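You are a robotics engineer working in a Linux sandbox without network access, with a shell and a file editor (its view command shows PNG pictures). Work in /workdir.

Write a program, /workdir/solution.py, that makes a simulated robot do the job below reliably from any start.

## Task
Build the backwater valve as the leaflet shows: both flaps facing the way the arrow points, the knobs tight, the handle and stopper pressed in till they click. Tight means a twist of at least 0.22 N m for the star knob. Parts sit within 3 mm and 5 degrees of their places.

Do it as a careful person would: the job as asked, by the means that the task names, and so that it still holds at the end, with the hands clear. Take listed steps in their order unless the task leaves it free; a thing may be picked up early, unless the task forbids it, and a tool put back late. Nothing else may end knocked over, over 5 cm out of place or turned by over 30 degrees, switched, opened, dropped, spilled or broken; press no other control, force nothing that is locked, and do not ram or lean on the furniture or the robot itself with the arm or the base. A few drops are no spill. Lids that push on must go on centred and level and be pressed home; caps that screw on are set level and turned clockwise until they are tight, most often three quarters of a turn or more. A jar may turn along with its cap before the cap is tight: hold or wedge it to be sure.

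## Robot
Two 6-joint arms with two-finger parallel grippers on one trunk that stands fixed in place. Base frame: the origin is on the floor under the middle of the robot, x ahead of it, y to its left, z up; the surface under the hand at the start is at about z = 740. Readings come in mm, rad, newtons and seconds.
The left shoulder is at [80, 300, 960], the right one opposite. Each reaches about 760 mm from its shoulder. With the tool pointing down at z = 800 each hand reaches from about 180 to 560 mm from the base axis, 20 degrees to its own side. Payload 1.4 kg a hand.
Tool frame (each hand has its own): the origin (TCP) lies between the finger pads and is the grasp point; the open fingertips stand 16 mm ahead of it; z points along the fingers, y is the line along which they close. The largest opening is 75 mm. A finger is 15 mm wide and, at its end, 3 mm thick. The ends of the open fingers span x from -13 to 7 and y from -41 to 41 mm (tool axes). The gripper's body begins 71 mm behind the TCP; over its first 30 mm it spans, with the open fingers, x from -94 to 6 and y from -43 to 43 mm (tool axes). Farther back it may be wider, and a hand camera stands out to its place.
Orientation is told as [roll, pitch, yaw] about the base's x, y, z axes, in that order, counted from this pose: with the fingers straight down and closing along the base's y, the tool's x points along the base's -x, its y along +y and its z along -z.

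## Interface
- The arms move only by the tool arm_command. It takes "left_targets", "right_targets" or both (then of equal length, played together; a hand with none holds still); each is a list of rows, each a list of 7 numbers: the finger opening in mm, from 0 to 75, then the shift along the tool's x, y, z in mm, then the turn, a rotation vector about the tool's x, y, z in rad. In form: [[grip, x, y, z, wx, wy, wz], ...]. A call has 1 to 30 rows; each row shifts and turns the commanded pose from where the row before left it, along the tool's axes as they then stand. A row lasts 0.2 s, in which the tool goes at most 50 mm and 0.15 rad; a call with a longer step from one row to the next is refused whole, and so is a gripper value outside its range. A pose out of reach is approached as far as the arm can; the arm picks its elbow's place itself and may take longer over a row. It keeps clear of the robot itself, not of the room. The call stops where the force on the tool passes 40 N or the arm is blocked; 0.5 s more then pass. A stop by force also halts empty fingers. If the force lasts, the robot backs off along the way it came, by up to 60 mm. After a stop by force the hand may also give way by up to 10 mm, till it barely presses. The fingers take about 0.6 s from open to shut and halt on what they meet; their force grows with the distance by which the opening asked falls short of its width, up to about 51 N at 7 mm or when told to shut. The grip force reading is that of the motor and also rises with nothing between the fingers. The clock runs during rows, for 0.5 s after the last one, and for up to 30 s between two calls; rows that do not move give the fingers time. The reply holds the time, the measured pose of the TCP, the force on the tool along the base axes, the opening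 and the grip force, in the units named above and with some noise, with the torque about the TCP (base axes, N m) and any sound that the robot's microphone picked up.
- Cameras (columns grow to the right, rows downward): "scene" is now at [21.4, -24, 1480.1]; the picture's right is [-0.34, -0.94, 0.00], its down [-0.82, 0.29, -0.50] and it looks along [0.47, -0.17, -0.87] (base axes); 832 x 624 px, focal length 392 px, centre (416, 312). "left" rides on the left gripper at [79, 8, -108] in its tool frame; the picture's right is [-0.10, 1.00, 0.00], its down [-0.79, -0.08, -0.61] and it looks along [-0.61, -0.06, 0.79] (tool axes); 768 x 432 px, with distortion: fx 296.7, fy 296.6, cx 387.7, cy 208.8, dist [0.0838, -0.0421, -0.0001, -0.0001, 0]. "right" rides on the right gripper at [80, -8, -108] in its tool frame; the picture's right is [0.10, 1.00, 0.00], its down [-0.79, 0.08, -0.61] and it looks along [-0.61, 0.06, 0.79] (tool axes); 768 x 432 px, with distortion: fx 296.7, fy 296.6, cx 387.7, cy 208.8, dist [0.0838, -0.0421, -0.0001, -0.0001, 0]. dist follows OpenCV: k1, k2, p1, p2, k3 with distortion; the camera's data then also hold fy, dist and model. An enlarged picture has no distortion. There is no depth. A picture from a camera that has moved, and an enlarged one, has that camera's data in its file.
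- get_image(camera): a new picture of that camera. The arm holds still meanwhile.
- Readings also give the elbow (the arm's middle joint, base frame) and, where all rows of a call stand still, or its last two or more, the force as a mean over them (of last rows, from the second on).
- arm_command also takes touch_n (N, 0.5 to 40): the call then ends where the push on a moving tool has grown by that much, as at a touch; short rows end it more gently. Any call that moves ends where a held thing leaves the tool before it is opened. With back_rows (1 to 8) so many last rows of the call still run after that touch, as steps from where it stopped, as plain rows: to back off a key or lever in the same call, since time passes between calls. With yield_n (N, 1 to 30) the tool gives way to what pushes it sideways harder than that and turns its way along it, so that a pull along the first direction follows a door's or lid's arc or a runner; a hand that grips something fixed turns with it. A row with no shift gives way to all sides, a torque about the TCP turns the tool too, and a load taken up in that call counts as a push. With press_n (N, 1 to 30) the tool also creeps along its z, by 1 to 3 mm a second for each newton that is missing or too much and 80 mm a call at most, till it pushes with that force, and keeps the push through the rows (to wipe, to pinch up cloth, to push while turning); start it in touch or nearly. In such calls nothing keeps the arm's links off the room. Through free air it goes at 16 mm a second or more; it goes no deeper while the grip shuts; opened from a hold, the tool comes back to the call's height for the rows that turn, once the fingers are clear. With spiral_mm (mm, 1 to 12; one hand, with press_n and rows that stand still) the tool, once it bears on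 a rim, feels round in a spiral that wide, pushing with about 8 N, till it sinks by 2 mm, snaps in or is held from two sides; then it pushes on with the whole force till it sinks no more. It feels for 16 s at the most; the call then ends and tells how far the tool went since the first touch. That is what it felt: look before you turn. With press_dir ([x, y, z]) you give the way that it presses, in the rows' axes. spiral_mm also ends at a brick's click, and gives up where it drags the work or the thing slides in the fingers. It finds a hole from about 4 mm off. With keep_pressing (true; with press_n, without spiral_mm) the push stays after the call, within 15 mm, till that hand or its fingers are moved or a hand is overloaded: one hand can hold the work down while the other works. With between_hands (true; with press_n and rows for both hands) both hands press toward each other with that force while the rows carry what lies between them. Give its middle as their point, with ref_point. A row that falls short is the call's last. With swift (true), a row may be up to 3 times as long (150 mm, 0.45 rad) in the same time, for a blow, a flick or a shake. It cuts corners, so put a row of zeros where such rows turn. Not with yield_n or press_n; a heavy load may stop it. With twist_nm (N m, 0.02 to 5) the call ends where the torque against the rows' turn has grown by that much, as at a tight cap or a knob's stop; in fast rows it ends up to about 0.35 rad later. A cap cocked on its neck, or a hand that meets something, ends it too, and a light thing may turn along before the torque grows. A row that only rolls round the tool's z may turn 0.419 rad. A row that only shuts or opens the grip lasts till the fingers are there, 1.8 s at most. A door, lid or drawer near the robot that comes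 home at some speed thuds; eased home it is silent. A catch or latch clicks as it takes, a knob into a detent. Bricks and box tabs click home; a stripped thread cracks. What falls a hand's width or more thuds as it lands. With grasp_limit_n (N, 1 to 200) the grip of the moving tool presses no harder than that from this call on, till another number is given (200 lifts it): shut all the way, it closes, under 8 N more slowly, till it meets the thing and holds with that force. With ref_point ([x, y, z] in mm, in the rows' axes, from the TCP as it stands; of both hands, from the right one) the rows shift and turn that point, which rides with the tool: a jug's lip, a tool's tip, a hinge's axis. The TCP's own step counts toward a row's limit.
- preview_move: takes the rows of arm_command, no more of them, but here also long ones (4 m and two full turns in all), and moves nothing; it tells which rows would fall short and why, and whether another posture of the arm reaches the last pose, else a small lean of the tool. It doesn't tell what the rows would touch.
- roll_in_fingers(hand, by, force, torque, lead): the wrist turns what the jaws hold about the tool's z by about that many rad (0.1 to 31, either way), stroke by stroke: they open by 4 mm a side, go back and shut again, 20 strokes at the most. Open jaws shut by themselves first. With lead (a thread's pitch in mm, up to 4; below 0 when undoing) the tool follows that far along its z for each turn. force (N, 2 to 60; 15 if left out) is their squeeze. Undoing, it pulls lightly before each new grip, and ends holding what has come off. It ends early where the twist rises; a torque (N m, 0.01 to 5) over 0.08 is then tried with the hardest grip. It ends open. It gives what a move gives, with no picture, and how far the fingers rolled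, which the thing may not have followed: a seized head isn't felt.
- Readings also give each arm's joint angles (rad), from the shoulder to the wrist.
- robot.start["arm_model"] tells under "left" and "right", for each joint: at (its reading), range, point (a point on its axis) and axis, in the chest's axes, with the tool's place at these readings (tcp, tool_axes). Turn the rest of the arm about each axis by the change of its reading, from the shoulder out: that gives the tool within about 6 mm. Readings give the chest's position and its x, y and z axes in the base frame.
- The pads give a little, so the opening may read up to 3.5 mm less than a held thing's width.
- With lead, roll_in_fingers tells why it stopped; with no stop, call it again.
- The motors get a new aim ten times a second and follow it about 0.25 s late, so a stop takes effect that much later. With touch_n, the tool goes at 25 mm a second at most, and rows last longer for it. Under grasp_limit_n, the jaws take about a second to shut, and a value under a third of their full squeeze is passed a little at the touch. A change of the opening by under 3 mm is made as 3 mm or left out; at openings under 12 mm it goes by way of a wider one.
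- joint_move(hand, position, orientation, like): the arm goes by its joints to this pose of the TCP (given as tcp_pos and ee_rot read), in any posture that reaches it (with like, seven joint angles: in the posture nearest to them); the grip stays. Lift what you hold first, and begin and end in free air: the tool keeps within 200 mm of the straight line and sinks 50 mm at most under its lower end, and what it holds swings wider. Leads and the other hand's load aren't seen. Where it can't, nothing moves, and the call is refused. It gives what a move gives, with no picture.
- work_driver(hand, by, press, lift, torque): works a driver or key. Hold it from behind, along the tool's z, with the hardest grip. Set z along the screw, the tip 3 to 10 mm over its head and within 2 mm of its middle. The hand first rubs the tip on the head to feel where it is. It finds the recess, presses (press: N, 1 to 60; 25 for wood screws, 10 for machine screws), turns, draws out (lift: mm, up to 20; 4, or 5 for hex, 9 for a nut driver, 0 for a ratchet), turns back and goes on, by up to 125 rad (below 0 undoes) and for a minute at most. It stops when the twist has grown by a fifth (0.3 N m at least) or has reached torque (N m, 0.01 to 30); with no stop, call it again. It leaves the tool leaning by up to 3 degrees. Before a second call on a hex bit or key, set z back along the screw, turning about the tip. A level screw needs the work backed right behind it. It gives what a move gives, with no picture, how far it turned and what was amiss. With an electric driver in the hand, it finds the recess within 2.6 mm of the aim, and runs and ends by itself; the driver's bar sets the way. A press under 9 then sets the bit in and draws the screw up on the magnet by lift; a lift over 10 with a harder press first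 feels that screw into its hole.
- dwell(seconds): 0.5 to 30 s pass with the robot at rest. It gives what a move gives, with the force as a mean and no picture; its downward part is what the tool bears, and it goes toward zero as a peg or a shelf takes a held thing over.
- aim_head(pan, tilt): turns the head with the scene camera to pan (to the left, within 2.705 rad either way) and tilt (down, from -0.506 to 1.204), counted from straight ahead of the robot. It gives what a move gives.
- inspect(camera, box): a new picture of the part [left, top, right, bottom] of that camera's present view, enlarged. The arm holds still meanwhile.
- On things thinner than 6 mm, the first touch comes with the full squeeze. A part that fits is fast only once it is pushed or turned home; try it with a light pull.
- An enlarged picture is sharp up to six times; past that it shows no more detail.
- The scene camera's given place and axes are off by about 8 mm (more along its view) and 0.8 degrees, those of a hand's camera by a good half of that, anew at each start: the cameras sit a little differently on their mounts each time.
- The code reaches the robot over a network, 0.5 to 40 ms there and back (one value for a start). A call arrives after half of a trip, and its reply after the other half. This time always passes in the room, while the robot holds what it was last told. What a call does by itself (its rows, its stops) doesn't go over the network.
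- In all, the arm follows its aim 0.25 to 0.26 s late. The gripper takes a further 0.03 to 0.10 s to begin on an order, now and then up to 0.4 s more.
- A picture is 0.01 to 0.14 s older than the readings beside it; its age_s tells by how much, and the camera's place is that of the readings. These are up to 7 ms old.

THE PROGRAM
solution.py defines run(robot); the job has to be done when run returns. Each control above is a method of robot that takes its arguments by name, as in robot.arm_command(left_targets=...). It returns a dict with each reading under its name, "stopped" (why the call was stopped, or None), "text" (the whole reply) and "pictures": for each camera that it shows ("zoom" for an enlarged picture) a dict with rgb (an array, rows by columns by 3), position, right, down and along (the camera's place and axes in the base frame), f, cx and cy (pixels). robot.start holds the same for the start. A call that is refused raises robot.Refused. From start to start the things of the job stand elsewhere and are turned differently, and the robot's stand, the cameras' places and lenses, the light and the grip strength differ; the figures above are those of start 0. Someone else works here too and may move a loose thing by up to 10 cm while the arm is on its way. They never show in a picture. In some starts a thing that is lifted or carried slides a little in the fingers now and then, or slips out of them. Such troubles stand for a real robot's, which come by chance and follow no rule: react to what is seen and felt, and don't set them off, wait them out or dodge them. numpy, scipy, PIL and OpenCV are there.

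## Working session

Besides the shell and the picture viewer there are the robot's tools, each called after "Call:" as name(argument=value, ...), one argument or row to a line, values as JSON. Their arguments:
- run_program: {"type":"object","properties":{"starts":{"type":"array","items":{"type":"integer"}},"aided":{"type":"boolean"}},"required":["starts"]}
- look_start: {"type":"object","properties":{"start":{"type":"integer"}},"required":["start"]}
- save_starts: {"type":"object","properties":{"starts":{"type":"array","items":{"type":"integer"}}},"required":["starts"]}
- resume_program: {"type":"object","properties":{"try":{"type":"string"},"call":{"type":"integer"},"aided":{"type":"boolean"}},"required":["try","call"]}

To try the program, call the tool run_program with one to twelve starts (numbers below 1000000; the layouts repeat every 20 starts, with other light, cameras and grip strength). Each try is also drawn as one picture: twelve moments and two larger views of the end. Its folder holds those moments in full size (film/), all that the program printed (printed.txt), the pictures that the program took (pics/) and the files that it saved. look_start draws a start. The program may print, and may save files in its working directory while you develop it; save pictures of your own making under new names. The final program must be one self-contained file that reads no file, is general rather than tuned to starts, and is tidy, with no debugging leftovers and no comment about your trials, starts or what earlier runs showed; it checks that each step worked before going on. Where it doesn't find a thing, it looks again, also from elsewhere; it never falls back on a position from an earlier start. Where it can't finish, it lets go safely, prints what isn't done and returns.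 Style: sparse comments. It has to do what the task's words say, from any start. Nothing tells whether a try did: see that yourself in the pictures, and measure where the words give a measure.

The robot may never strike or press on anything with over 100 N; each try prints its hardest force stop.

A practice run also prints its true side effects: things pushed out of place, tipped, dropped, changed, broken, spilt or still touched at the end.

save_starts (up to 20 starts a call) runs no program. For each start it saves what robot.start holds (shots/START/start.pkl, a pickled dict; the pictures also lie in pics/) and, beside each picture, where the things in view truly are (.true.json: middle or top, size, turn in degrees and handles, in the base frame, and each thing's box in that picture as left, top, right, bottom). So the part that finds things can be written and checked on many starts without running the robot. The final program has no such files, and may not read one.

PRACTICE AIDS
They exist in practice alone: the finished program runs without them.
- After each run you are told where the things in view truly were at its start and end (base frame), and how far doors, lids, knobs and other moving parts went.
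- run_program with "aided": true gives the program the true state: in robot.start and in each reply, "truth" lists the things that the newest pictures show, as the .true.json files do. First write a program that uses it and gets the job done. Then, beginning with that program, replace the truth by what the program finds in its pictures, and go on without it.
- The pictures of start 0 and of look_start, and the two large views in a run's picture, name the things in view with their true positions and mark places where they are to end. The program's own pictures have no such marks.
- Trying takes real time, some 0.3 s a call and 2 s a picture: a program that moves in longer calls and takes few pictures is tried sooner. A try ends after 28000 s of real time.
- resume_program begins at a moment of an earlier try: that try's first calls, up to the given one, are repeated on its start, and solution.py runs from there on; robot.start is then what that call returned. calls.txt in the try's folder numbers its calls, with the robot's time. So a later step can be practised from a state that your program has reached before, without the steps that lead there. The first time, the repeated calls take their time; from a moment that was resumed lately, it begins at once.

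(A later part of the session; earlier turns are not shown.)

```bash
cd /workdir && cat src/plan.py
```

```text
# ---------------------------------------------------------------- grips and how to chain them

Grip = collections.namedtuple("Grip", "T width opening cost")
Kind = collections.namedtuple("Kind", "grips lift middle spare spin", defaults=(10, 0))
EXTRA_LEG = 2.0
ROOM, SCANT_ROOM = 2.0, -7.0  # the shapes are drawn generously, so a thing in a tight spot is still tried for
MEETING_ROOM = ((300, -200, 980), (520, 200, 1150))


def pinch(tip, R, width, cost=0.0, spare=14.0):
    """The grip that has the fingertips at this point of a thing."""
    return Grip(pose(vec(*tip) - 14 * R[:, 2], R), width, min(OPEN, width + spare), cost)


def tip_drop(lean):
    return 2 * math.cos(lean) + 6.5 * abs(math.sin(lean))


def angles(first, last, step):
    return np.radians(np.arange(first, last + 0.1, step))


def gate_grips():
    for yaw, lean in itertools.product((0, math.pi), angles(-90, 90, 7.5)):
        for depth, cost in ((7, 0.0), (1, 0.5))[:1 + (abs(lean) > 1)]:
            tip = rz(yaw) @ vec(depth * math.sin(lean), 0, 118.5 + tip_drop(lean))
            yield pinch(tip, tool_axes(yaw, lean), 44, cost)
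    for yaw, lean in itertools.product((-math.pi / 2, math.pi / 2), angles(-60, 75, 15)):
        yield pinch(rz(yaw) @ vec(10 * math.sin(lean), 0, 111.5 + tip_drop(lean)), tool_axes(yaw, lean), 14)
    for y, z, off, flip in itertools.product((-41, 41), (22, 97), angles(-45, 45, 7.5), (0, math.pi)):
        inward = math.atan2(-math.copysign(1, y), math.copysign(1, z - 60))
        yield pinch((0, y, z), tool_axes(math.pi / 2, inward + off) @ rz(flip), 6, 0.4, 20)


def gasket_grips():
    for lean, flip, side in itertools.product(angles(0, 45, 7.5), (0, math.pi), (-1, 1)):
        z = tip_drop(lean) - 5.5
        for y in (-40, -20, 0, 20, 40):
            yield pinch((96 * side, y, z), tool_axes(math.pi / 2 + flip, lean), 28, (y / 50) ** 2, 12)
        for x in (-30, 0, 30):
            yield pinch((x, 77 * side, z), tool_axes(flip, lean), 26, (x / 50) ** 2, 12)


def lid_grips():
    for lean, flip, y in itertools.product(angles(-15, 52.5, 7.5), (0, math.pi), (-20, 0)):
        tip = vec(BAR, 0, 12 + tip_drop(lean)) + rz(flip) @ vec(0, y + 14 * math.sin(lean), 0)
        yield pinch(tip, tool_axes(math.pi / 2 + flip, lean), 14, abs(y) / 30, 20)
    for lean, yaw in itertools.product(angles(0, 45, 15), angles(0, 345, 15)):
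        yield pinch((TEST, 0, 10.5 + tip_drop(lean)), tool_axes(yaw, lean), 36, 3.0)
        yield pinch((LOCK, 0, 10.5 + tip_drop(lean)), tool_axes(yaw, lean), 23, 3.5)


def knob_grips():
    for lean, yaw in itertools.product(angles(-15, 52.5, 7.5), angles(0, 354, 6)):
        across = LOBE_AT * np.sin(np.arange(5) * FIFTH - yaw)
        tip = rz(yaw) @ vec(4 * math.sin(lean) - 4 * math.cos(lean), (across.max() + across.min()) / 2, 6 + tip_drop(lean))
        askew = abs(wrap(yaw - math.pi / 2, FIFTH / 2)) > 0.05
        yield pinch(tip, tool_axes(yaw, lean), np.ptp(across) + 2 * LOBE, 0.3 * askew + 0.2 * abs(lean))


def handle_grips():
    for lean, flip in itertools.product(angles(-180, 172.5, 7.5), (0, math.pi)):
        R = tool_axes(math.pi / 2 + flip, lean)
        for depth in (7, 3, 0):
            yield pinch(vec(0, 0, 48.5) + R @ vec(1, 0, depth), R, 56, (7 - depth) / 8, 12)
        for z in (15, 9):
            yield pinch(vec(0, 0, z) + R @ vec(1, 0, 5), R, 11, 2.5 - z / 10)
        R = rx(math.pi / 2) @ tool_axes(flip, lean)
        for x in (-21, 21):
            yield pinch(vec(x, 0, 48.5) + R @ vec(1, 0, 4), R, 16.5, 1.2)


def stopper_grips():
    for lean, yaw in itertools.product(angles(-15, 52.5, 7.5), angles(0, 345, 15)):
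        yield pinch((0, 0, 16.5 + tip_drop(lean)), tool_axes(yaw, lean), 26, spare=18)


@functools.lru_cache(None)
def kind_of(shape):
    """How a shape is handled: its grips, the lift that frees it, its middle, the spare opening, and how it may spin in a grip."""
    kind = {GATE: Kind(gate_grips, 50, 62 * UP), GASKET: Kind(gasket_grips, 25, 0 * UP), LID: Kind(lid_grips, 25, 5 * UP),
            KNOB: Kind(knob_grips, 30, 15 * UP, 17, 0.12), HANDLE: Kind(handle_grips, 35, 40 * UP), STOPPER: Kind(stopper_grips, 35, 16 * UP)}[shape]

    def free(grip):
        openings = (grip.opening, grip.width + 7)[:1 + (shape is HANDLE)]
        return all(shape.clearance(apply(grip.T, hand_shape("left", round(opening)).cloud)) > 1.2 + 2 * k for k, opening in enumerate(openings))

    return kind._replace(grips=list(filter(free, kind.grips())))


def backed(T, by=BACK_OFF, up=1.0):
    """Tool poses drawn back along the fingers, and up."""
    way = up * UP - T[..., :3, 2]
    return shifted(T, way * by / np.linalg.norm(way, axis=-1, keepdims=True))


def lift_off(arm, thing, T, way, obstacles):
    """The shift that lifts a gripped thing, and the room for it: straight up, or else the way the hand came."""
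    for shift in kind_of(thing.shape).lift * np.array([UP, way])[:1 + (way[2] > 0.6 and thing.shape is not GATE)]:
        room = min(arm.room_at(shifted(T, share * shift), obstacles, 50) for share in (0.5, 1))
        if room > 2:
            break
    return shift, room


def strain(margin):
    return np.where(margin > 0.035, 1.5 * np.clip(1 - margin / 0.35, 0, 1) ** 3, np.inf)


class Planner:
    """Finds the holds that take a thing to a goal: one, or more by way of the bench or from hand to hand.

    A hold is a number that stands for an arm and a grip. A goal is a cost and the poses that the thing passes through."""

    def __init__(self, cell, thing, goals):
        self.cell, self.thing, self.goals, self.kind = cell, thing, goals, kind_of(thing.shape)
        self.holder = next((arm for arm in cell.arms if arm.held is thing), None)
        self.grips = list(self.kind.grips)
        if self.holder:
            self.grips.append(self.holder.hold._replace(T=inv(self.holder.grasp)))
        self.G = np.array([g.T for g in self.grips])
        self.slack = 0.045 * (np.arange(len(self.G)) == len(self.kind.grips))  # a hold that is had already is not given up lightly
        self.obstacles = cell.obstacles(without=[thing])
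        self.cost = np.tile([g.cost for g in self.grips], 2)
        self.put = np.array([cost + self.strains(np.array(poses)).max(0) for cost, poses in goals])
        self.places = [thing.T]
        self.rest = self.resting(self.places)
        for arm, grip in thing.missed:
            alike = np.abs(self.G[:, :3, :3] - grip.T[:3, :3]).max((1, 2)) < 0.2
            self.rest[0] += 3 * np.outer([other is arm for other in cell.arms], alike).ravel()
        self.swap, self.checked = None, {}

    def hold(self, h):
        return self.cell.arms[h // len(self.grips)], self.grips[h % len(self.grips)]

    def strains(self, poses, change=lambda T: T, slack=0.0):
        parts = [change(poses[k:k + 200, None] @ self.G) for k in range(0, len(poses), 200)]
        return np.hstack([np.concatenate([strain(arm.margins(T) + slack + self.slack) for T in parts]) for arm in self.cell.arms])

    def resting(self, places):
        poses = np.array(places)
        corners = np.concatenate(hand_shape("left", OPEN).corners)
        lowest = np.array([(poses[:, 2] @ G @ np.c_[corners, np.ones(len(corners))].T).min(1) for G in self.G]).T
        cost = np.maximum.reduce([self.strains(poses), np.minimum(self.strains(poses, backed, 0.02) / 2, 1.0),
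                                  self.strains(poses, lambda T: shifted(T, self.kind.lift * UP), 0.03) / 2])
        return np.where(np.tile(lowest, 2) > TABLE + 2, cost, np.inf)

    def add_bench(self):
        self.places += self.cell.free_places(self.thing)
        self.rest = np.r_[self.rest[:1], self.resting(self.places)[1:]]

    def add_air(self):
        rng, n = np.random.default_rng(1), len(self.grips)
        self.air = np.array([pose(p - R @ self.kind.middle, R) for p, R in
                             zip(rng.uniform(*MEETING_ROOM, (5000, 3)), Rotation.random(5000, rng).as_matrix())])
        pull = np.cross(self.kind.middle - self.G[:, :3, 3], self.air[:, None, 2, :3])
        twist = np.abs((pull * self.G[:, :3, 1]).sum(2)) / 60
        self.aloft = np.maximum(self.strains(self.air), self.strains(self.air, lambda T: backed(T, 60, 0))) + np.tile(twist ** 2, 2)
        like = np.exp(-8 * self.aloft)
        pairs = -np.log(like[:, :n].T @ like[:, n:] + 1e-300) / 8
        self.swap = np.full((2 * n, 2 * n), np.inf)
        self.swap[:n, n:] = np.where(pairs < 20, np.maximum(pairs, 0), np.inf)
        self.swap[n:, :n] = self.swap[:n, n:].T

    # ---- checks, made only for the steps that a chain would use

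    def room_to_take(self, h, P, least):
        arm, grip = self.hold(h)
        T = P @ grip.T
        room = arm.room_at(T, self.obstacles, grip.opening)
        if room > least:
            way, out = arm.way_out(T, self.obstacles + [(self.thing.shape, P)], grip.opening)
            room = min(room, out, lift_off(arm, self.thing, T, way, self.obstacles)[1])
        return room

    def room_to_put(self, h, k):
        arm, grip = self.hold(h)
        tools = [P @ grip.T for P in self.goals[k][1]]
        return min(arm.room_at(T, self.obstacles, grip.width + self.kind.spare - 2) for T in tools + [backed(tools[-1], 40)])

    def room_between(self, a, b):
        (giver, g), (taker, t) = self.hold(a), self.hold(b)
        pairs = [(g.T, g.width, backed(t.T, d, 0), t.opening) for d in (0, 30)]
        pairs += [(backed(g.T, d, 0), g.width + 8, t.T, t.width) for d in (0, 30)]
        room = 60.0
        for A, wide_a, B, wide_b in pairs:
            if room > 4:
                room = min(room, giver.shape(wide_a).clearance(apply(inv(A) @ B, taker.shape(wide_b).cloud), within=15))
        return min(room, *(self.thing.shape.clearance(apply(backed(x.T, d, 0), taker.shape(x.opening).cloud)) + 3
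                           for x in (g, t) for d in (15, 35))) if room > 4 else room

    def meeting(self, a, b):
        (giver, g), (taker, t) = self.hold(a), self.hold(b)
        cost = self.aloft[:, a] + self.aloft[:, b]
        for k in np.argsort(cost)[:12]:
            P = self.air[k]
            load = apply(inv(g.T), self.thing.shape.cloud)
            if np.isfinite(cost[k]) and giver.room_at(P @ g.T, self.obstacles, g.opening, load) > 30:
                links = giver.bodies(giver.joints_for(P @ g.T)[0])[1:]
                if min(taker.room_at(backed(P @ t.T, d, 0), self.obstacles + links, t.opening) for d in (0, 60)) > 20:
                    return P

    def passes(self, step):
        """Checks a step; one that fails is struck out, and one with little room costs more."""
        if step not in self.checked:
            what, h, k = step
            table, at = {"place": (self.rest, (k, h)), "put": (self.put, (k, h)), "pass": (self.swap, (h, k))}[what]
            least = SCANT_ROOM if (what, k) == ("place", 0) else ROOM
            room = (self.room_to_take(h, self.places[k], least) if what == "place" else
                    self.room_to_put(h, k) if what == "put" else self.room_between(h, k) - 2)
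            self.checked[step] = self.meeting(h, k) if what == "pass" and room > least else room
            extra = np.inf if room <= least or self.checked[step] is None else np.interp(room, (SCANT_ROOM, 1, ROOM, 5), (16, 4, 0.3, 0))
            table[at] += extra
            return extra == 0
        return True

    # ---- search

    def chain(self):
        direct = self.put.min(0)
        value, by_bench, by_air = self.cost + direct, np.full(len(direct), np.inf), np.full(len(direct), np.inf)
        for _ in range(3 if len(self.places) > 1 or self.swap is not None else 0):
            if len(self.places) > 1:
                onward = (self.rest[1:] + value).min(1)
                by_bench = (self.rest[1:] + onward[:, None]).min(0) + EXTRA_LEG
            if self.swap is not None:
                by_air = (self.swap + value).min(1) + 1.5 * EXTRA_LEG
            value = self.cost + np.minimum.reduce([direct, by_bench, by_air])
        if self.holder:
            h = (self.cell.arms.index(self.holder) + 1) * len(self.grips) - 1
            total, steps = value[h], []
        else:
            h = int(np.argmin(self.rest[0] + value))
            total, steps = self.rest[0, h] + value[h], [("place", h, 0)]
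        while np.isfinite(total) and len(steps) < 12:
            way = np.argmin([direct[h], by_bench[h], by_air[h]])
            if way == 0:
                return total, steps + [("put", h, int(np.argmin(self.put[:, h])))]
            if way == 1:
                k = 1 + int(np.argmin(self.rest[1:, h] + onward))
                after = int(np.argmin(self.rest[k] + value))
                steps += [("place", h, k), ("place", after, k)]
            else:
                after = int(np.argmin(self.swap[h] + value))
                steps.append(("pass", h, after))
            h = after
        return np.inf, None

    def best(self):
        for _ in range(2500):
            total, steps = self.chain()
            if steps is None or all([self.passes(step) for step in steps]):
                return total, steps
        return np.inf, None

    def solve(self, direct=False):
        """Steps: ("take", arm, grip), ("lay", pose), ("pass", pose, arm, grip) and at last ("put", goal's poses)."""
        total, steps = self.best()
        for widen, bound in ((self.add_bench, 1.5 * EXTRA_LEG), (self.add_air, 4 * EXTRA_LEG)):
            if total > bound and not direct:
                widen()
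                total, steps = self.best()
        if steps is None:
            raise Trouble(f"no way found to bring the {self.thing.name} to its place")
        self.total, holding, plan = total, bool(self.holder), []
        for step in steps:
            what, h, k = step
            if what == "place":
                plan.append(("lay", self.places[k]) if holding else ("take", *self.hold(h)))
                holding = not holding
            else:
                plan.append(("put", self.goals[k][1]) if what == "put" else ("pass", self.checked[step], *self.hold(k)))
        return plan
```

```bash
cd /workdir && cat src/act.py
```

```text
# ---------------------------------------------------------------- handling things

ARM_SLOP, GRASP_SLOP = stiffness((2, 2, 2, 0.006, 0.006, 0.006)), vec(2.5, 0.6, 2.5, 0.012, 0.06, 0.012)
ALONG_PADS = vec(1, 0, 1, 0, 1, 0)
HEAD_SURE = stiffness((0.3, 0.3, 0.3, 0.001, 0.001, 0.001))
RUB = 2.5  # N
ON_BENCH, IN_HAND = (8, 8, 2.5, 0.01, 0.01, 0.1), (5, 5, 5, 0.02, 0.02, 0.02)


def in_series(*infos):
    """The information that is left when the errors of several measurements add up."""
    return np.linalg.inv(sum(np.linalg.inv(info + stiffness((100, 100, 100, 1, 1, 1))) for info in infos))


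def sideways_doubt(info, points, centre):
    """How far (mm, one sigma) these points may be off sideways."""
    J = np.array([np.r_[axis, np.cross(p - centre, axis)] for p in points for axis in np.eye(3)[:2]])
    return math.sqrt(((J @ np.linalg.inv(info)) * J).sum(1).max())


def grasp_slop(arm, scale=1.0):
    spread, axis = np.linalg.inv(stiffness(GRASP_SLOP * (1 + (scale - 1) * ALONG_PADS), arm.place()[:3, :3])), arm.held.T[:3, 2]
    spread[3:, 3:] += kind_of(arm.held.shape).spin ** 2 * np.outer(axis, axis)
    return np.linalg.inv(spread)


def between_pads(arm, grasp):
    """The nearest grasp that lies flat between the pads."""
    ideal = inv(arm.hold.T)
    return twisted(ideal, twist_between(ideal, grasp, TIPS) * ALONG_PADS, TIPS)


def edge_on(thing, view):
    return thing.shape is GATE and abs(unit(thing.middle() - view.T[:3, 3]) @ thing.T[:3, 0]) < 0.25


class Hands(Bench):
    def __init__(self, robot):
        super().__init__(robot)
        self.valve, self.built = BODY, ["body"]

    def holder(self, thing):
        return next((arm for arm in self.arms if arm.held is thing), None)

    # ---- measuring

    def spot(self, arm, thing, loose):
        """Fits a thing that this hand does not hold in its view; returns its pose if it is there."""
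        view = arm.look(thing.corners(), 14).without(thing.name)
        fit = find_edges(thing.shape, thing.T, [view], loose)
        if fit.support > 0.4 and coloured(SORTS[thing.name], fit.T, view, 0.3):
            return fit.T

    def regard(self, arm, view=None):
        """Finds how the held thing sits in the fingers; returns how sure that is."""
        thing, tool = arm.held, arm.place()
        if edge_on(thing, arm.sight()):
            return grasp_slop(arm)
        view = (view or arm.look(thing.corners(), 15)).without(thing.name)
        fits = [find_edges(thing.shape, tool @ arm.taken, [view], grasp_slop(arm, scale), apply(tool, TIPS)) for scale in (1, 3)]
        slid = fits[1].support > fits[0].support + 0.08 and fits[1].count > 60
        fit = fits[slid]
        seen = fit.support > 0.3 and fit.count > 30
        if seen:
            thing.T, arm.grasp = fit.T, inv(tool) @ fit.T
            arm.taken = between_pads(arm, arm.grasp) if slid else arm.taken
        return fit.info * seen + grasp_slop(arm)

    def set_by_valve(self, arm, view, centre):
        """Corrects an arm, and its view, by how the valve shows; returns how sure that is."""
        prior = ARM_SLOP if arm.sure is None else arm.sure
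        fit = find_edges(self.valve, self.body.T, [view.without(*self.built)], prior, centre)
        if fit.support < 0.45:
            return prior
        change = self.body.T @ inv(fit.T)
        view.T, arm.local = change @ view.T, change @ arm.local
        return fit.info + ARM_SLOP

    def gauge(self, arm, lead, watcher):
        """Finds where the held thing truly is against the valve; lead is its points that matter."""
        thing, centre = arm.held, apply(arm.place(), TIPS)
        points = apply(thing.T, lead)
        focus = np.r_[thing.corners(), points - 20 * UP]
        view = arm.look(focus, 45)
        in_hand, at_valve = self.regard(arm, view), self.set_by_valve(arm, view, centre)
        thing.T = T = arm.place() @ arm.grasp
        info = in_series(in_hand, at_valve)
        for camera in filter(None, (watcher, self.head)):
            gain = in_series(camera.sight().without(thing.name).information(thing.shape, T, centre), HEAD_SURE)
            gain = gain * (not edge_on(thing, camera.sight()))
            if camera is watcher or sideways_doubt(info + gain, points, centre) < sideways_doubt(info, points, centre) - 0.06:
                view, sure = camera.look(focus, 50), HEAD_SURE
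                if camera is watcher:
                    sure = watcher.sure = self.set_by_valve(watcher, view, centre)
                view = view.without(thing.name)
                fit = find_edges(thing.shape, thing.T, [view], in_series(info, sure) / 2, centre, spacing=4)
                if camera is watcher and edge_on(thing, arm.sight()):
                    slid = find_edges(thing.shape, thing.T, [view], in_series(info, sure, grasp_slop(arm, 3)), centre, spacing=4)
                    fit = slid if slid.support > fit.support + 0.08 else fit
                if fit.support > 0.4:
                    thing.T, info = fit.T, info + in_series(fit.info, sure)
        slid_by = np.linalg.solve(in_hand, in_series(in_hand, at_valve) @ twist_between(T, thing.T, centre))
        arm.grasp = inv(arm.place()) @ twisted(T, slid_by, centre)
        arm.taken = between_pads(arm, arm.grasp)
        arm.grasp = arm.taken if edge_on(thing, arm.sight()) else arm.grasp
        arm.local = thing.T @ inv(arm.place() @ arm.grasp) @ arm.local

    def post_watcher(self, arm, poses, lead):
        """Sends the free hand to where its camera best adds to this one's view of the held thing."""
        watcher, thing, centre = self.other(arm), arm.held, apply(arm.place(), TIPS)

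        def information(view, known=0):
            return in_series(view.without(thing.name).information(thing.shape, thing.T, centre) * (not edge_on(thing, view)) + known,
                             view.without(*self.built).information(self.valve, self.body.T, centre) + ARM_SLOP)

        def doubt(q):
            return sideways_doubt(known + information(watcher.sight(watcher.place(q) @ watcher.mount)), thing.corners(), centre)

        known = information(arm.sight(), grasp_slop(arm))
        obstacles = self.obstacles(watcher) + [b for P in poses for b in arm.bodies(arm.joints_for(P @ inv(arm.grasp))[0], OPEN)]
        for q in sorted(self.near_views(watcher, apply(poses[1], lead).mean(0), 180, 0.1, obstacles, 45, 40), key=doubt)[:3]:
            with contextlib.suppress(Trouble):
                watcher.travel(q, 40)
                return watcher

    # ---- taking and laying

    def reach_to(self, arm, T, speed):
        start = arm.place()
        if arm.glide(T, speed, touch_n=14) or arm.settle(T, 1.2) > 6:
            arm.aim = arm.read
            arm.glide(start)
            raise Trouble(f"the {arm.name} hand met something")

    def clasp(self, arm, thing, grip):
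        arm.fingers(0)
        if not -4.5 < arm.opening - grip.width < 3:
            arm.fingers(grip.opening)
            raise Trouble(f"the {thing.name} was not gripped")
        arm.held, arm.hold, thing.view = thing, grip._replace(width=arm.opening + 0.5), None
        arm.grasp = arm.taken = between_pads(arm, inv(arm.place()) @ thing.T)

    def unhand(self, arm, spare=None):
        thing, arm.held = arm.held, None
        arm.fingers(arm.hold.width + (spare or kind_of(thing.shape).spare))

    def draw_back(self, arm):
        arm.aim = arm.read
        arm.glide(shifted(arm.place(), 50 * arm.way_out(arm.place(), self.obstacles())[0]))

    def grab(self, thing, arm, grip):
        """Closes the hand on a thing where it is; tells whether it was still near enough to the plan for that."""
        planned = thing.T
        thing.missed.append((arm, grip))
        self.other(arm).retire()
        arm.fingers(grip.opening)
        way, _ = arm.way_out(planned @ grip.T, self.obstacles(), grip.opening)
        arm.travel(shifted(planned @ grip.T, BACK_OFF * way))
        for by in (25, 0):
            T = self.spot(arm, thing, ON_BENCH)
            if T is None:
                del self.things[thing.name]
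                raise Trouble(f"the {thing.name} is not where it was")
            thing.T = T
            moved = gap(planned @ grip.T, T @ grip.T)[0] > 12
            if moved or arm.joints_for(T @ grip.T)[1] < 0:
                thing.missed *= not moved
                return False
            self.reach_to(arm, shifted(T @ grip.T, by * way), 60 if by else 25)
        self.clasp(arm, thing, grip)
        thing.missed.clear()
        return True

    def take(self, thing, arm, grip):
        if self.grab(thing, arm, grip):
            thing.home = thing.T if thing.home is None else thing.home
            way, _ = arm.way_out(arm.place(), self.obstacles())
            T = shifted(arm.place(), lift_off(arm, thing, arm.place(), way, self.obstacles())[0])
            if arm.glide(T, 50):
                raise Trouble(f"the {thing.name} does not come free")
            arm.settle(T, 4, tries=2)
            self.regard(arm)

    def lay(self, arm, P):
        thing = arm.held
        arm.travel(shifted(P, kind_of(thing.shape).lift * UP) @ inv(arm.grasp))
        self.regard(arm)
        arm.glide(shifted(P, 8 * UP) @ inv(arm.grasp), 40, touch_n=14)
        arm.glide(shifted(P, -3 * UP) @ inv(arm.grasp), 12, touch_n=6)
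        self.unhand(arm)
        thing.T = P
        self.draw_back(arm)
        T = self.spot(arm, thing, ON_BENCH)
        if T is None:
            del self.things[thing.name]
            raise Trouble(f"the {thing.name} did not stay where it was laid")
        thing.T = T

    def set_down(self, arm):
        """Lets go of the held thing on any free spot of the bench."""
        (bench, half), obstacles, load = self.top, self.obstacles(arm), apply(arm.grasp, arm.held.shape.cloud)
        for u in self.rng.uniform(-1, 1, (3000, 4)):
            T = pose(apply(bench, (*(u[:2] * half), 0)), tool_axes(math.pi * u[2], 0.6 + 0.6 * u[3]))
            T = shifted(T, (TABLE + 30 - apply(T, load)[:, 2].min()) * UP)
            if self.margin(apply(T, load)).min() > 120 and arm.room_at(T, obstacles, None, load) > 29:
                arm.travel(T)
                arm.glide(shifted(T, -34 * UP), 15, touch_n=6)
                self.unhand(arm)
                return self.draw_back(arm)

    def hand_over(self, giver, P, taker, grip):
        thing = giver.held
        taker.retire()
        giver.travel(P @ inv(giver.grasp))
        self.regard(giver)
        taker.fingers(grip.opening)
        taker.travel(backed(thing.T @ grip.T, 60, 0))
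        try:
            for by in (25, 0):
                T = self.spot(taker, thing, IN_HAND)
                if T is None:
                    raise Trouble(f"the {taker.name} hand's camera does not make out the {thing.name}")
                taker.local = thing.T @ inv(T) @ taker.local
                self.reach_to(taker, backed(thing.T @ grip.T, by, 0), 60 if by else 25)
            self.clasp(taker, thing, grip)
        except Trouble:
            taker.glide(backed(taker.place(), 45, 0), 50)
            raise
        self.unhand(giver, 20)
        giver.glide(backed(giver.place(), 60, 0))
        giver.retire()
        self.regard(taker)

    def bring(self, thing, goals):
        """Gets the thing into a hold from which it can reach a goal; returns the arm and that goal's poses."""
        for _ in range(10):
            (what, *step), arm = Planner(self, thing, goals).solve()[0], self.holder(thing)
            if what == "put":
                return arm, step[0]
            if what == "take":
                self.take(thing, *step)
            elif what == "lay":
                self.lay(arm, *step)
            else:
                self.hand_over(arm, *step)
        raise Trouble(f"no good hold on the {thing.name}")

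    # ---- putting in

    def line_up(self, arm, P, lead, watcher):
        for _ in range(3):
            arm.glide(P @ inv(arm.grasp), 40)
            arm.settle(P @ inv(arm.grasp), 1.0, apply(arm.grasp, lead), 3)
            before = apply(arm.held.T, lead)
            self.gauge(arm, lead, watcher)
            if np.abs(apply(arm.held.T, lead) - before)[:, :2].max() < 0.7:
                break
        arm.settle(P @ inv(arm.grasp), 0.6, apply(arm.grasp, lead), 8)

    def work_in(self, arm, P, force):
        """Bears on the held thing where it has come to rest, and rubs it round in a spiral so that it can slip in."""
        P = shifted(P, (arm.held.T - P)[2, 3] * UP)
        ways = [rz(k * math.pi / 4)[:, 0] * share for k, share in enumerate(np.r_[0, np.linspace(0, 1, 17), [1] * 6, 0.5, 0])]
        aims = [arm.aim_for(shifted(P, way) @ inv(arm.grasp), force * (0.9 * way - UP), P[:3, 3]) for way in ways]
        arm.send(aims + aims[-1:])

    def lower(self, arm, end, short):
        """Takes the held thing down to the end in growing steps, working it past what it catches on."""
        step, stuck = 6.0, 0
        for _ in range(25):
            high = (arm.held.T - end)[2, 3]
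            to = max(high - step, 0)
            arm.glide(shifted(end, to * UP) @ inv(arm.grasp), 20, touch_n=14)
            step, high = 1.6 * step, (arm.held.T - end)[2, 3]
            if high - to > 3.2 and high > short:
                self.work_in(arm, end, RUB * (1 + stuck))
                step, stuck = 6.0, (stuck + 1) * (high - (arm.held.T - end)[2, 3] < 2.5 + stuck)
            elif to == 0 or high - to > 3.2:
                return True
            if stuck == 3:
                break
        return False

    def put(self, thing, goals, lead, short):
        """Lowers the thing from a goal's first pose by way of the second to within short of the third, and holds on."""
        arm, poses = self.bring(thing, goals)
        self.other(arm).retire()
        arm.travel(poses[0] @ inv(arm.grasp))
        watcher = self.post_watcher(arm, poses, lead)
        self.gauge(arm, lead, watcher)
        for _ in range(4):
            self.line_up(arm, poses[1], lead, watcher)
            if self.lower(arm, poses[2], short):
                self.gauge(arm, lead, watcher)
                off = apply(thing.T, lead) - apply(poses[2], lead)
                if np.linalg.norm(off[:, :2].mean(0)) < 5.5 and off[:, 2].max() < short + 2:
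                    return arm, poses
            arm.glide(shifted(poses[1], 3 * UP) @ inv(arm.grasp), 30, touch_n=20)
        raise Trouble(f"the {thing.name} does not go in")

    def leave(self, arm):
        """Takes an open hand off the work, and both arms out of the way."""
        self.draw_back(arm)
        self.other(arm).retire()
        arm.retire()

    def clear_off(self, arm):
        """After a mishap: frees the hand from whatever it is close to, and parks the arm."""
        arm.aim = arm.read
        if not arm.held and arm.grip == 0:
            arm.fingers(arm.opening + 14)
        for _ in range(5):
            load = apply(arm.grasp, arm.held.shape.cloud) if arm.held else None
            if arm.room(arm.q, self.obstacles(arm), None, load) > 20:
                break
            arm.glide(shifted(arm.place(), 30 * UP) if arm.held else backed(arm.place(), 25, 0.5), 40)
        arm.retire()
```

```bash
cd /workdir && cat src/job.py src/dev.py
```

```text
# ---------------------------------------------------------------- the job

HOLES = np.array([(x, y, 0) for x, y in STUDS])
SHAFT, GATE_FOOT = np.array([(0, 0, 0), (0, 0, 12.0)]), np.array([(0, -62, 0), (0, 62, 0), (0, 0, 40.0)])
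LID_LEVEL, KNOB_LEVEL, THREAD_START, PITCH = 3.0, 11.0, 18.0, 1.25
SQUARE = rad(3.3)
SNUG, TIGHT = 0.25, 0.36
STROKES = ((0.0, FIFTH), (0.7, FIFTH / 2))
PUSHES = (4, 10, 16, 22, 28, 34, 42)


def strokes(P, turn):
    return [P @ pose(R=rz(-a)) for a in (0, turn / 2, turn)]


class Job(Hands):
    def __init__(self, robot):
        super().__init__(robot)
        self.done, self.clicked = [], set()

    def at(self, x, y, z, turn=0.0):
        return self.body.T @ pose((x, y, z), rz(turn))

    def loose(self):
        return [name for name in SORTS if name in self.things and name not in self.done and not self.holder(self.things[name])]

    def near(self, thing, seat, high):
        """Whether a thing that no hand holds is at its seat, or up to so far over it."""
        off = thing.T[:3, 3] - seat[:3, 3]
        return not self.holder(thing) and math.hypot(*off[:2]) < 3.5 and -4 < off[2] < high and tilt_of(thing.T) < 0.15

    def valve_views(self, points):
        """Close views of these points on the valve: from the head, then from the hands."""
        yield self.head.look(points, 25)
        for arm in sorted(self.arms, key=lambda arm: math.dist(arm.kin.base, points[0])):
            for q in [] if arm.held else self.near_views(arm, points.mean(0), 200, 0.6, self.obstacles(arm), 55, 2)[:1]:
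                arm.travel(q, 50)
                view = arm.look(np.r_[points, self.at(0, 0, 0)[None, :3, 3]], 70)
                self.set_by_valve(arm, view, points.mean(0))
                arm.retire()
                yield view

    def examine(self, name, seat, play):
        """Looks for a part on or near its seat, and tells whether it sits right; play is how it may shift and turn there."""
        sort, (shift, turn) = SORTS[name], play
        corners, thing = np.concatenate(sort.shape.corners), self.things.pop(name, None) or Thing(name, sort.shape, seat)
        for view in self.valve_views(apply(seat, corners)):
            fit = find_edges(sort.shape, seat, [view], (shift, shift, 6, 0.02, 0.02, turn), keep=5, spacing=3)
            if fit.support > 0.42 and coloured(sort, fit.T, view, 0.4):
                thing.T, self.things[name] = fit.T, thing
                right = pose(seat[:3, 3], rz(yaw_of(fit.T if turn > 0.1 else seat)))
                off = thing.corners() - apply(right, corners)
                level = -5 < off[:, 2].min() and off[:, 2].max() < 2.6
                if level and np.linalg.norm(off[:, :2], axis=1).max() < 3 and gap(fit.T, right)[1] < SQUARE:
                    thing.T = fit_edges(sort.shape, fit.T, [view], (shift, shift, 0.1, 0.001, 0.001, turn), 3, prior=right, spacing=3).T
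                    return True
        return False

    def locate(self, name, seat, play):
        """Brings what is known of the bench up to date, and returns the part."""
        self.park()
        self.forget_views()
        self.scan(self.head, [other for other in self.loose() if self.things[other].T[2, 3] < TABLE + 80])
        self.search(NEEDED)
        if name not in self.things:
            self.examine(name, seat, play)
        if name not in self.things:
            raise Trouble(f"the {name} was not found")
        return self.things[name]

    def check(self, name, seat, play):
        if not self.examine(name, seat, play):
            raise Trouble(f"the {name} does not sit in its place")

    def model_valve(self):
        self.valve = Shape()
        for thing in map(self.things.get, self.built):
            self.valve.add(thing.shape, inv(self.body.T) @ thing.T)

    # ---- parts that are set in

    def set_in(self, name, seat, goals, lead, short, play):
        thing = self.locate(name, seat, play)
        if not self.near(thing, seat, 2.5):
            arm, poses = self.put(thing, goals, lead, short)
            seat = shifted(poses[-1], (seat[2, 3] - poses[-1][2, 3]) * UP)
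            self.unhand(arm)
            self.leave(arm)
        self.check(name, seat, play)

    def fit_gate(self, name, x):
        goals = [((end - FLOOR) / 40, [self.at(x, 0, z) for z in (22, 8, end)]) for end in np.arange(FLOOR, -85, 10.5)]
        self.set_in(name, self.at(x, 0, FLOOR), goals, GATE_FOOT, 25, (0.7, 0.01))

    def fit_cover(self, name, level, release, turns):
        goals = [(0, [self.at(0, 0, z, a) for z in (42, STUD_TOP + 5, release)]) for a in turns]
        self.set_in(name, self.at(0, 0, level), goals, HOLES, 4, (1.5, 0.01))
        self.built.append(name)
        self.model_valve()

    # ---- knobs

    def hold_in_place(self, thing, goals):
        """Grips a part on the valve so that the hand can take it through a goal's poses; returns the arm and those."""
        for _ in range(3):
            (_, arm, grip), (_, poses) = Planner(self, thing, goals).solve(direct=True)
            if self.grab(thing, arm, grip):
                return arm, poses
        raise Trouble(f"no hold on the {thing.name}")

    def start_thread(self, arm, first, axis):
        """Turns the held knob a little under a light push, and pulls lightly to feel that the thread has it; returns the turn."""
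        arm.send([arm.aim_for(turned(first, rz(-a), axis), -RUB * UP, axis) for a in np.linspace(0, 0.4, 6)], twist_nm=SNUG)
        turn = -rotvec(arm.place() @ inv(first))[2]
        T = turned(first, rz(-turn), axis)
        arm.glide(shifted(T, 9 * UP), 30)
        if (arm.place() - T)[2, 3] > 5.8:
            raise Trouble(f"the {arm.held.name} has not caught the thread")
        arm.glide(T, 30)
        arm.held = None
        return turn

    def screw(self, arm, stud, stroke):
        """Turns the held knob down stroke by stroke until it is tight, and opens the hand."""
        knob, width, across = arm.held, arm.hold.width, inv(arm.grasp)[:3, 1]
        height = min(knob.T[2, 3] - FLANGE, THREAD_START)
        first = self.at(*stud, height, yaw_of(inv(self.body.T) @ knob.T)) @ inv(arm.grasp)
        askew = (math.atan2(across[1], across[0]) + 0.1) % (FIFTH / 2) - 0.1
        axis, sunk, firm = self.at(*stud, height)[:3, 3], 0.0, 0
        done = self.start_thread(arm, first, axis)

        def arc(start, end, step):
            T = shifted(first, -min(sunk, height - KNOB_LEVEL) * UP)
            return [arm.aim_for(turned(T, rz(-a), axis)) for a in np.linspace(start, end, int(abs(end - start) / step) + 2)[1:]]

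        for _ in range(round(20 * math.pi / stroke)):
            aims = arc(done, stroke, 0.05 if firm else 0.14)
            stop = arm.send(aims + aims[-1:], twist_nm=TIGHT if firm else SNUG)
            reached = -rotvec(arm.place() @ inv(first))[2]
            sunk += PITCH * (reached - done) / (2 * math.pi)
            knob.T = self.at(*stud, max(height - sunk, KNOB_LEVEL), yaw_of(inv(self.body.T) @ arm.place() @ arm.grasp))
            if stop and "torque" not in stop:
                raise Trouble(f"the {arm.name} arm was stopped at the {knob.name}: {stop}")
            if stop and firm:
                return arm.fingers(width + kind_of(KNOB).spare)
            done, firm = (reached, 2) if stop else (askew, max(firm - 1, 0))
            back = [] if stop else arc(stroke, done, 0.14)
            aims = [arm.aim] * 2 + back + (back[-1:] or [arm.aim]) * 3
            arm.send(aims, [width + kind_of(KNOB).spare] * (len(aims) - 2) + [0, 0])
            if not stop:
                arm.grasp, askew = inv(arm.place()) @ knob.T, 0.0
            if abs(arm.opening - width) > 4:
                del self.things[knob.name]
                raise Trouble(f"the {knob.name} is no longer on its stud")
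        raise Trouble(f"the {knob.name} does not get tight")

    def fit_knob(self, name, stud):
        seat, play = self.at(*stud, KNOB_LEVEL), (1.5, 0.3)
        knob = self.locate(name, shifted(seat, 4 * UP), play)
        if self.near(knob, seat, 9):
            arm, poses = self.hold_in_place(knob, [(cost, strokes(knob.T, stroke)) for cost, stroke in STROKES])
        else:
            goals = [(cost, [self.at(*stud, z, a) for z in (40, STUD_TOP + 4, THREAD_START)] + strokes(self.at(*stud, KNOB_LEVEL, a), stroke))
                     for a in angles(0, 348, 12) for cost, stroke in STROKES]
            arm, poses = self.put(knob, goals, SHAFT, 6)
            self.work_in(arm, poses[2], RUB)
        self.screw(arm, stud, gap(poses[-3], poses[-1])[1])
        self.leave(arm)
        self.check(name, pose(seat[:3, 3], knob.T[:3, :3]), play)

    # ---- parts that click in

    def heard_click(self):
        return any(sound in self.heard for sound in ("click", "snap"))

    def pressing_pose(self, thing, top):
        """An arm and a pose for pressing on a point with shut fingers, with little load on the soft wrist."""
        options, obstacles = [], self.obstacles(without=[thing])
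        for arm, yaw, lean in itertools.product(self.arms, angles(0, 345, 15), angles(-5, 55, 5)):
            R = tool_axes(yaw, lean)
            tip = min((vec(x, 0, 15.5) for x in (-4, 4)), key=lambda tip: R[2] @ tip)
            T = pose(top - R @ tip, R)
            (q, margin), above = arm.joints_for(T), arm.joints_for(shifted(T, 45 * UP))[1]
            if min(margin, above) > 0.08:
                options.append((np.linalg.norm(arm.kin.levers(q, tip)[3:, 2]) / 60 + strain(margin), arm, T))
        for _, arm, T in sorted(options, key=lambda option: option[0]):
            if arm.room_at(shifted(T, -3 * UP), obstacles, 0) > 5:
                return arm, T
        raise Trouble(f"no way found to press on the {thing.name}")

    def press(self, thing, seat):
        """Pushes the part down with shut fingers, harder each time, until it clicks."""
        top = apply(seat, thing.shape.bounds[1] * UP)
        arm, T = self.pressing_pose(thing, top)
        high = max((thing.T - seat)[2, 3], 5) + 6
        self.other(arm).retire()
        arm.fingers(0)
        arm.travel(shifted(T, max(high + 12, 45) * UP))
        self.set_by_valve(arm, arm.look(thing.corners(), 90), top)
        arm.glide(shifted(T, high * UP), 40)
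        arm.settle(shifted(T, high * UP), 1.0)
        arm.glide(T, 20, touch_n=12)
        for force in PUSHES:
            aim = arm.aim_for(T, -force * UP, top)
            if self.heard_click() or arm.send([blend(arm.aim, aim, share) for share in (0.25, 0.5, 0.75, 1, 1)]):
                break
        arm.glide(T, 60)
        arm.glide(shifted(T, 45 * UP), 60)
        arm.retire()

    def fit_plug(self, name, x, depth, turns, play):
        boss = self.things["lid"].T @ pose((x, 0, BOSS_TOP))
        seat = shifted(boss, -depth * UP)
        thing, self.heard = self.locate(name, seat, play), ""
        if not self.near(thing, seat, depth - 3):
            self.clicked.discard(name)
            goals = [(0, [boss @ pose((0, 0, z), rz(a)) for z in (20, 4, 2 - depth)]) for a in turns]
            arm, _ = self.put(thing, goals, SHAFT, 0.4 * depth)
            self.unhand(arm)
            self.draw_back(arm)
        elif len(turns) == 2 and abs(wrap(yaw_of(thing.T) - yaw_of(seat), math.pi)) > 0.7 * SQUARE:
            right = turned(thing.T, rz(wrap(yaw_of(seat) - yaw_of(thing.T), math.pi)), thing.T[:3, 3])
            arm, _ = self.hold_in_place(thing, [(0, [thing.T, right])])
            self.regard(arm)
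            arm.glide(turned(arm.place(), rz(yaw_of(right) - yaw_of(thing.T)), thing.T[:3, 3]), 30)
            self.unhand(arm)
            self.draw_back(arm)
        if not self.heard_click() and not (name in self.clicked and self.near(thing, seat, 2.5)):
            self.press(thing, seat)
        if self.heard_click():
            self.clicked.add(name)
        self.park()
        self.check(name, seat, play)
        if name not in self.clicked:
            raise Trouble(f"the {name} did not click")

    # ---- the whole

    def steps(self):
        yield from ((name, self.fit_gate, x) for name, x in zip(GATES, SLOTS))
        yield "gasket", self.fit_cover, 0.0, 8.5, (0, math.pi)
        yield "lid", self.fit_cover, LID_LEVEL, LID_LEVEL, (0,)
        yield from ((name, self.fit_knob, stud) for name, stud in zip(KNOBS, STUDS))
        yield "handle", self.fit_plug, LOCK, 31.0, (0, math.pi), (1.5, 0.05)
        yield "stopper", self.fit_plug, TEST, 11.5, angles(0, 345, 15), (1.5, 0.3)

    def recover(self):
        for arm in sorted(self.arms, key=lambda arm: bool(arm.held)) * 2:
            with contextlib.suppress(Trouble):
                self.clear_off(arm)

    def persist(self, step, *arguments, tries=6):
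        for left in reversed(range(tries)):
            try:
                return step(*arguments)
            except Trouble as why:
                if not left:
                    raise
                print(f"{why}; trying again")
                self.recover()

    def number_knobs(self):
        """The knob farthest behind the body goes on first, while no other is in the arm's way."""
        for name, knob in zip(KNOBS, sorted(map(self.things.get, KNOBS), key=lambda knob: -(inv(self.body.T) @ knob.T)[1, 3])):
            knob.name, self.things[name] = name, knob

    def build(self):
        self.persist(self.survey, tries=2)
        self.number_knobs()
        for name, step, *arguments in self.steps():
            if name not in self.done:
                self.persist(step, name, *arguments)
                self.done.append(name)

    def give_up(self):
        """Puts back what a hand holds, or failing that sets it down, and parks the arms."""
        self.recover()
        for thing in [arm.held for arm in self.arms if arm.held]:
            with contextlib.suppress(Trouble):
                self.lay(self.bring(thing, [(0, [shifted(thing.home, kind_of(thing.shape).lift * UP), thing.home])])[0], thing.home)
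        for arm in self.arms:
            if arm.held:
                with contextlib.suppress(Trouble):
                    self.set_down(arm)
        self.recover()


def run(robot):
    job = Job(robot)
    try:
        job.build()
        print("The valve is built.")
    except Trouble as why:
        print(f"Stopped: {why}. Not done: {', '.join(name for name, *_ in job.steps() if name not in job.done)}.")
        job.give_up()


# ================================================================ DEV ONLY
import pickle, os, sys, time, traceback
np.set_printoptions(precision=2, suppress=True, linewidth=220)
DEV = dict(calls=0, depth=0, t0=time.time(), cpu=time.process_time(), sim=0, cell=None, truth={}, text='', file=None, pics=0)
def log(*a):
    if DEV['file'] is None: DEV['file'] = open('log.txt', 'a')
    print(f"{DEV['calls']:4d} {DEV['sim']:5.0f}s", '  ' * DEV['depth'] + ' '.join(str(x) for x in a), file=DEV['file'], flush=True)
def fmt(x): return np.r_[x[:3], np.degrees(x[3:])]
def name_of(o): return next((n for n, v in globals().items() if v is o), 'shape')
def local(T):
    c = DEV['cell']
    return T if c is None or c.body is None else inv(c.body.T) @ T
def brief(o):
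    if isinstance(o, (Thing, Camera)): return o.name
    if isinstance(o, np.ndarray) and o.shape == (4, 4):
        T = local(o); return f"<{T[0,3]:.1f},{T[1,3]:.1f},{T[2,3]:.1f} y{deg(yaw_of(T)):.0f} t{deg(tilt_of(T)):.0f}>"
    if isinstance(o, np.ndarray): return str(o.round(2)) if o.size < 8 else '[..]'
    if type(o).__name__ == 'Grip': return f"w{o.width:.0f}({np.round(apply(o.T,(0,0,14))).astype(int).tolist()} {deg(math.acos(max(-1, min(1, -o.T[2,2])))):.0f})".replace(', ', ',')
    if type(o).__name__ == 'Sort': return name_of(o.shape)
    if isinstance(o, Fit): return f"fit{o.support:.2f}/{o.count}"
    if isinstance(o, (float, np.floating)): return f'{o:.2f}'
    if isinstance(o, (list, tuple)): return '(' + ' '.join(map(brief, o[:8])) + ')'
    if isinstance(o, (str, int, bool, np.bool_, np.integer)) or o is None: return str(o)[:90]
    return '.'
def overlay(name, view, items, sp=4):
    im = view.rgb.copy()
    for k, (s, T) in enumerate(items):
        if s.lines:
            for u, v in view.edges_of(s, T, sp)[1]: im[int(round(v)), int(round(u))] = [(0, 255, 0), (0, 255, 255), (255, 0, 255)][k % 3]
    cv2.imwrite(f"{name}.jpg", im[..., ::-1], [cv2.IMWRITE_JPEG_QUALITY, 90])
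class Pk(pickle.Pickler):
    def persistent_id(s, o):
        if o is s.robot: return 'robot'
        if isinstance(o, (Shape, type)) or type(o).__name__ == 'Sort':
            for n, v in globals().items():
                if v is o: return n
class Un(pickle.Unpickler):
    def persistent_load(s, n): return s.robot if n == 'robot' else globals()[n]
def dump(path, o):
    with open(path, 'wb') as f:
        p = Pk(f); p.robot = DEV['cell'].robot; p.dump(o)
def checkpoint(tag):
    dump(f"state_{DEV['calls']}.pkl", DEV['cell']); log(f"=== CHECKPOINT {tag} real {time.time() - DEV['t0']:.0f}s cpu {time.process_time() - DEV['cpu']:.0f}s pics {DEV['pics']}")
def restore(robot, path):
    u = Un(open(path, 'rb')); u.robot = robot; DEV['cell'] = u.load(); DEV['calls'] = int(path.split('_')[-1][:-4])
    return DEV['cell']
def noted(path):
    u = Un(open(path, 'rb')); u.robot = None; d = u.load(); v = d['view']; rgb = cv2.imdecode(v.rgb, 1)
    d['view'] = View(dict(rgb=rgb, f=v.f, cx=v.c[0] + .5, cy=v.c[1] + .5), v.T); d['view'].blocks = v.blocks; d['view'].free = d['view'].free & (rgb.max(2) > 0)
    return d
def note(tag, view, shape, fit, **kw):
    overlay(f"o{DEV['calls']:04d}_{tag}", view, [(shape, fit.T)])
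    v = copy.copy(view); v.tone = v.free = None; v.maps = {}; v.rgb = cv2.imencode('.png', view.rgb)[1]
    dump(f"n{DEV['calls']:04d}_{tag}.pkl", dict(view=v, shape=shape, fit=fit, **kw))
def traced(cls, name, after=None, quiet=False):
    if cls is None or not hasattr(cls, name): return
    inner = getattr(cls, name)
    def outer(self, *a, **kw):
        head = f"{getattr(self, 'name', '')[:1].upper()} {name} {' '.join(map(brief, a))} {' '.join(k + '=' + brief(v) for k, v in kw.items())}".strip()
        if not quiet: log(head)
        DEV['depth'] += 1; t = time.process_time()
        try: r = inner(self, *a, **kw)
        except Trouble as e:
            log('TROUBLE in', name, ':', e); raise
        finally: DEV['depth'] -= 1
        t = time.process_time() - t
        if quiet or r is not None or after: log(head if quiet else '`' + name, '->', brief(r), after(self, r, *a) if after else '', f'cpu {t:.1f}' if t > 1.5 else '')
        return r
    setattr(cls, name, outer)
def status(arm, *_):
    return f"| at {apply(local(arm.place()), (0, 0, 0)).round(1)} lag {(arm.read[:3, 3] - arm.aim[:3, 3]).round(1)} open {arm.opening} F {arm.force.round(0)} Tq {arm.torque}"
_call = Cell.call
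def dev_call(self, tool, **kw):
    DEV['calls'] += 1; DEV['cell'] = self; DEV['pics'] += tool in ('inspect', 'get_image')
    robot = self.robot
    class Spy:
        Refused = robot.Refused
        def __getattr__(s, n):
            def f(**k):
                r = getattr(robot, n)(**k); DEV['sim'] = r.get('time_s', DEV['sim']); DEV['text'] = r['text']
                t = r.get('truth') or []
                if t: DEV['truth'] = t.get('things', []) if isinstance(t, dict) else t
                if r.get('stopped'): log('   STOPPED', r['stopped'][:200])
                for line in r['text'].split('\n'):
                    if any(w in line.lower() for w in ('heard', 'out of reach', 'fell short', 'left the')): log('   TEXT', line[:200])
                return r
            return f
    self.robot = Spy()
    try: return _call(self, tool, **kw)
    finally: self.robot = robot
Cell.call = dev_call
_find_edges = find_edges
def find_edges(shape, T, views, loose, centre=None, *a, **kw):
    fit = _find_edges(shape, T, views, loose, centre, *a, **kw)
    if DEV['cell'] is not None:
        tag = sys._getframe(1).f_code.co_name
        log(f"~ {tag} {name_of(shape)} sup {fit.support:.2f} n {fit.count} moved", fmt(twist_between(T, fit.T, fit.centre)).round(1))
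        note(tag + '_' + name_of(shape), views[0], shape, fit, prior=T, loose=loose)
    return fit
_round = right_way_round
def right_way_round(sort, fit, view):
    f = _round(sort, fit, view)
    log(f"~ way {name_of(sort.shape)} sup {f.support:.2f} n {f.count} share", np.round(view.share(sort.shape, f.T, sort.colour), 2), brief(f.T))
    note('way_' + name_of(sort.shape), view, sort.shape, f)
    return f
def true_check(c):
    for t in c.things.values():
        if t.name in SORTS: log('  thing', t.name, brief(t.T), t.middle().round(1), f'yaw {deg(yaw_of(t.T)):.1f}', getattr(t, 'tone', ''))
    log('  body', c.body.T[:3, 3].round(1), f'{deg(yaw_of(c.body.T)):.2f}')
for n in ('travel', 'glide', 'settle', 'fingers'): traced(Arm, n, status, True)
for n in ('guesses',): traced(Bench, n, None, True)
for n in ('confirm', 'scan', 'uncover', 'peer', 'search', 'stow', 'find_body', 'review'): traced(Bench, n)
traced(Bench, 'calibrate', lambda c, r, arm: f"errors {np.degrees(arm.errors[:6]).round(1)} {arm.errors[18:21].round(1)} n {len(arm.sightings)}")
traced(Bench, 'survey', lambda c, r: (true_check(c), checkpoint('survey')) and '')
for n in ('grab', 'take', 'lay', 'hand_over', 'line_up', 'put', 'leave', 'clear_off', 'post_watcher', 'locate', 'examine', 'screw', 'press', 'work_in', 'lower', 'start_thread', 'set_down', 'hold_in_place', 'recover', 'give_up'): traced(globals().get('Job'), n)
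traced(globals().get('Job'), 'spot', None, True)
def true_at(c, thing):
    """Truth against the believed middle, corrected by the survey's offset (aided runs only)."""
    key = {'steel gate': 'steel flap', 'black gate': 'black flap', 'lid': 'valve lid', 'gasket': 'lid gasket', 'stopper': 'stopper', 'handle': 'handle'}.get(thing.name, 'star knob')
    ts = [t for t in DEV['truth'] if key in t['name']]
    if not ts: return ''
    t = min(ts, key=lambda t: math.dist(t['centre'], thing.middle()))
    return f"true {t['centre']} y{t['yaw']} t{t.get('tilt')}"
traced(globals().get('Job'), 'gauge', lambda c, r, arm, lead, w: f"{brief(arm.held.T)} lead {apply(local(arm.held.T), lead).round(1).tolist()} {true_at(c, arm.held)}")
traced(globals().get('Job'), 'clasp', lambda c, r, arm, *a: status(arm), True)
if 'Job' in globals():
    _solve = Planner.solve
    def solve(self, **kw):
        t = time.process_time()
        try: plan = _solve(self, **kw)
        except Trouble:
            log('NO PLAN', self.thing.name, brief(self.thing.T), 'pick', np.isfinite(self.rest[0]).sum(), 'put', np.isfinite(self.put.min(0)).sum()); raise
        log(f'PLAN {self.thing.name} {self.total:.1f} cpu {time.process_time() - t:.1f}:', ' '.join(brief(s) if s[0] != 'put' else 'put ' + brief(s[1][2 % len(s[1])]) for s in plan)); return plan
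    Planner.solve = solve
    _persist = Job.persist
    def persist(self, step, *a, **kw):
        if a: log('=== STEP', a[0])
        r = _persist(self, step, *a, **kw)
        if a:
            self.done.append(a[0]); checkpoint(a[0] + ' done'); self.done.pop()
        return r
    Job.persist = persist
    _send = Arm.send
    def send(self, aims, grips=None, **kw):
        r = _send(self, aims, grips, **kw)
        if 'twist_nm' in kw or sys._getframe(1).f_code.co_name in ('press', 'work_in'): log('send', {k: v for k, v in kw.items() if k != 'press_dir'}, status(self))
        return r
    Arm.send = send
    _run = run
    def run(robot):
        try: _run(robot)
        except Exception: log(traceback.format_exc()); print(traceback.format_exc()[-600:]); checkpoint('crash')
        print('calls', DEV['calls'], 'pics', DEV['pics'], 'real', round(time.time() - DEV['t0']))
    def resume(robot, path, skip=()):
        global Job
        job = restore(robot, path); job.clicked = set(job.clicked); [setattr(t, 'missed', []) for t in job.things.values()]; job.done += list(skip)
        try:
            for name, step, *arguments in job.steps():
                if name not in job.done:
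                    job.persist(step, name, *arguments); job.done.append(name)
            print('built')
        except Trouble as why: print('Stopped', why); job.give_up()
        except Exception: log(traceback.format_exc()); print(traceback.format_exc()[-600:]); checkpoint('crash')
```

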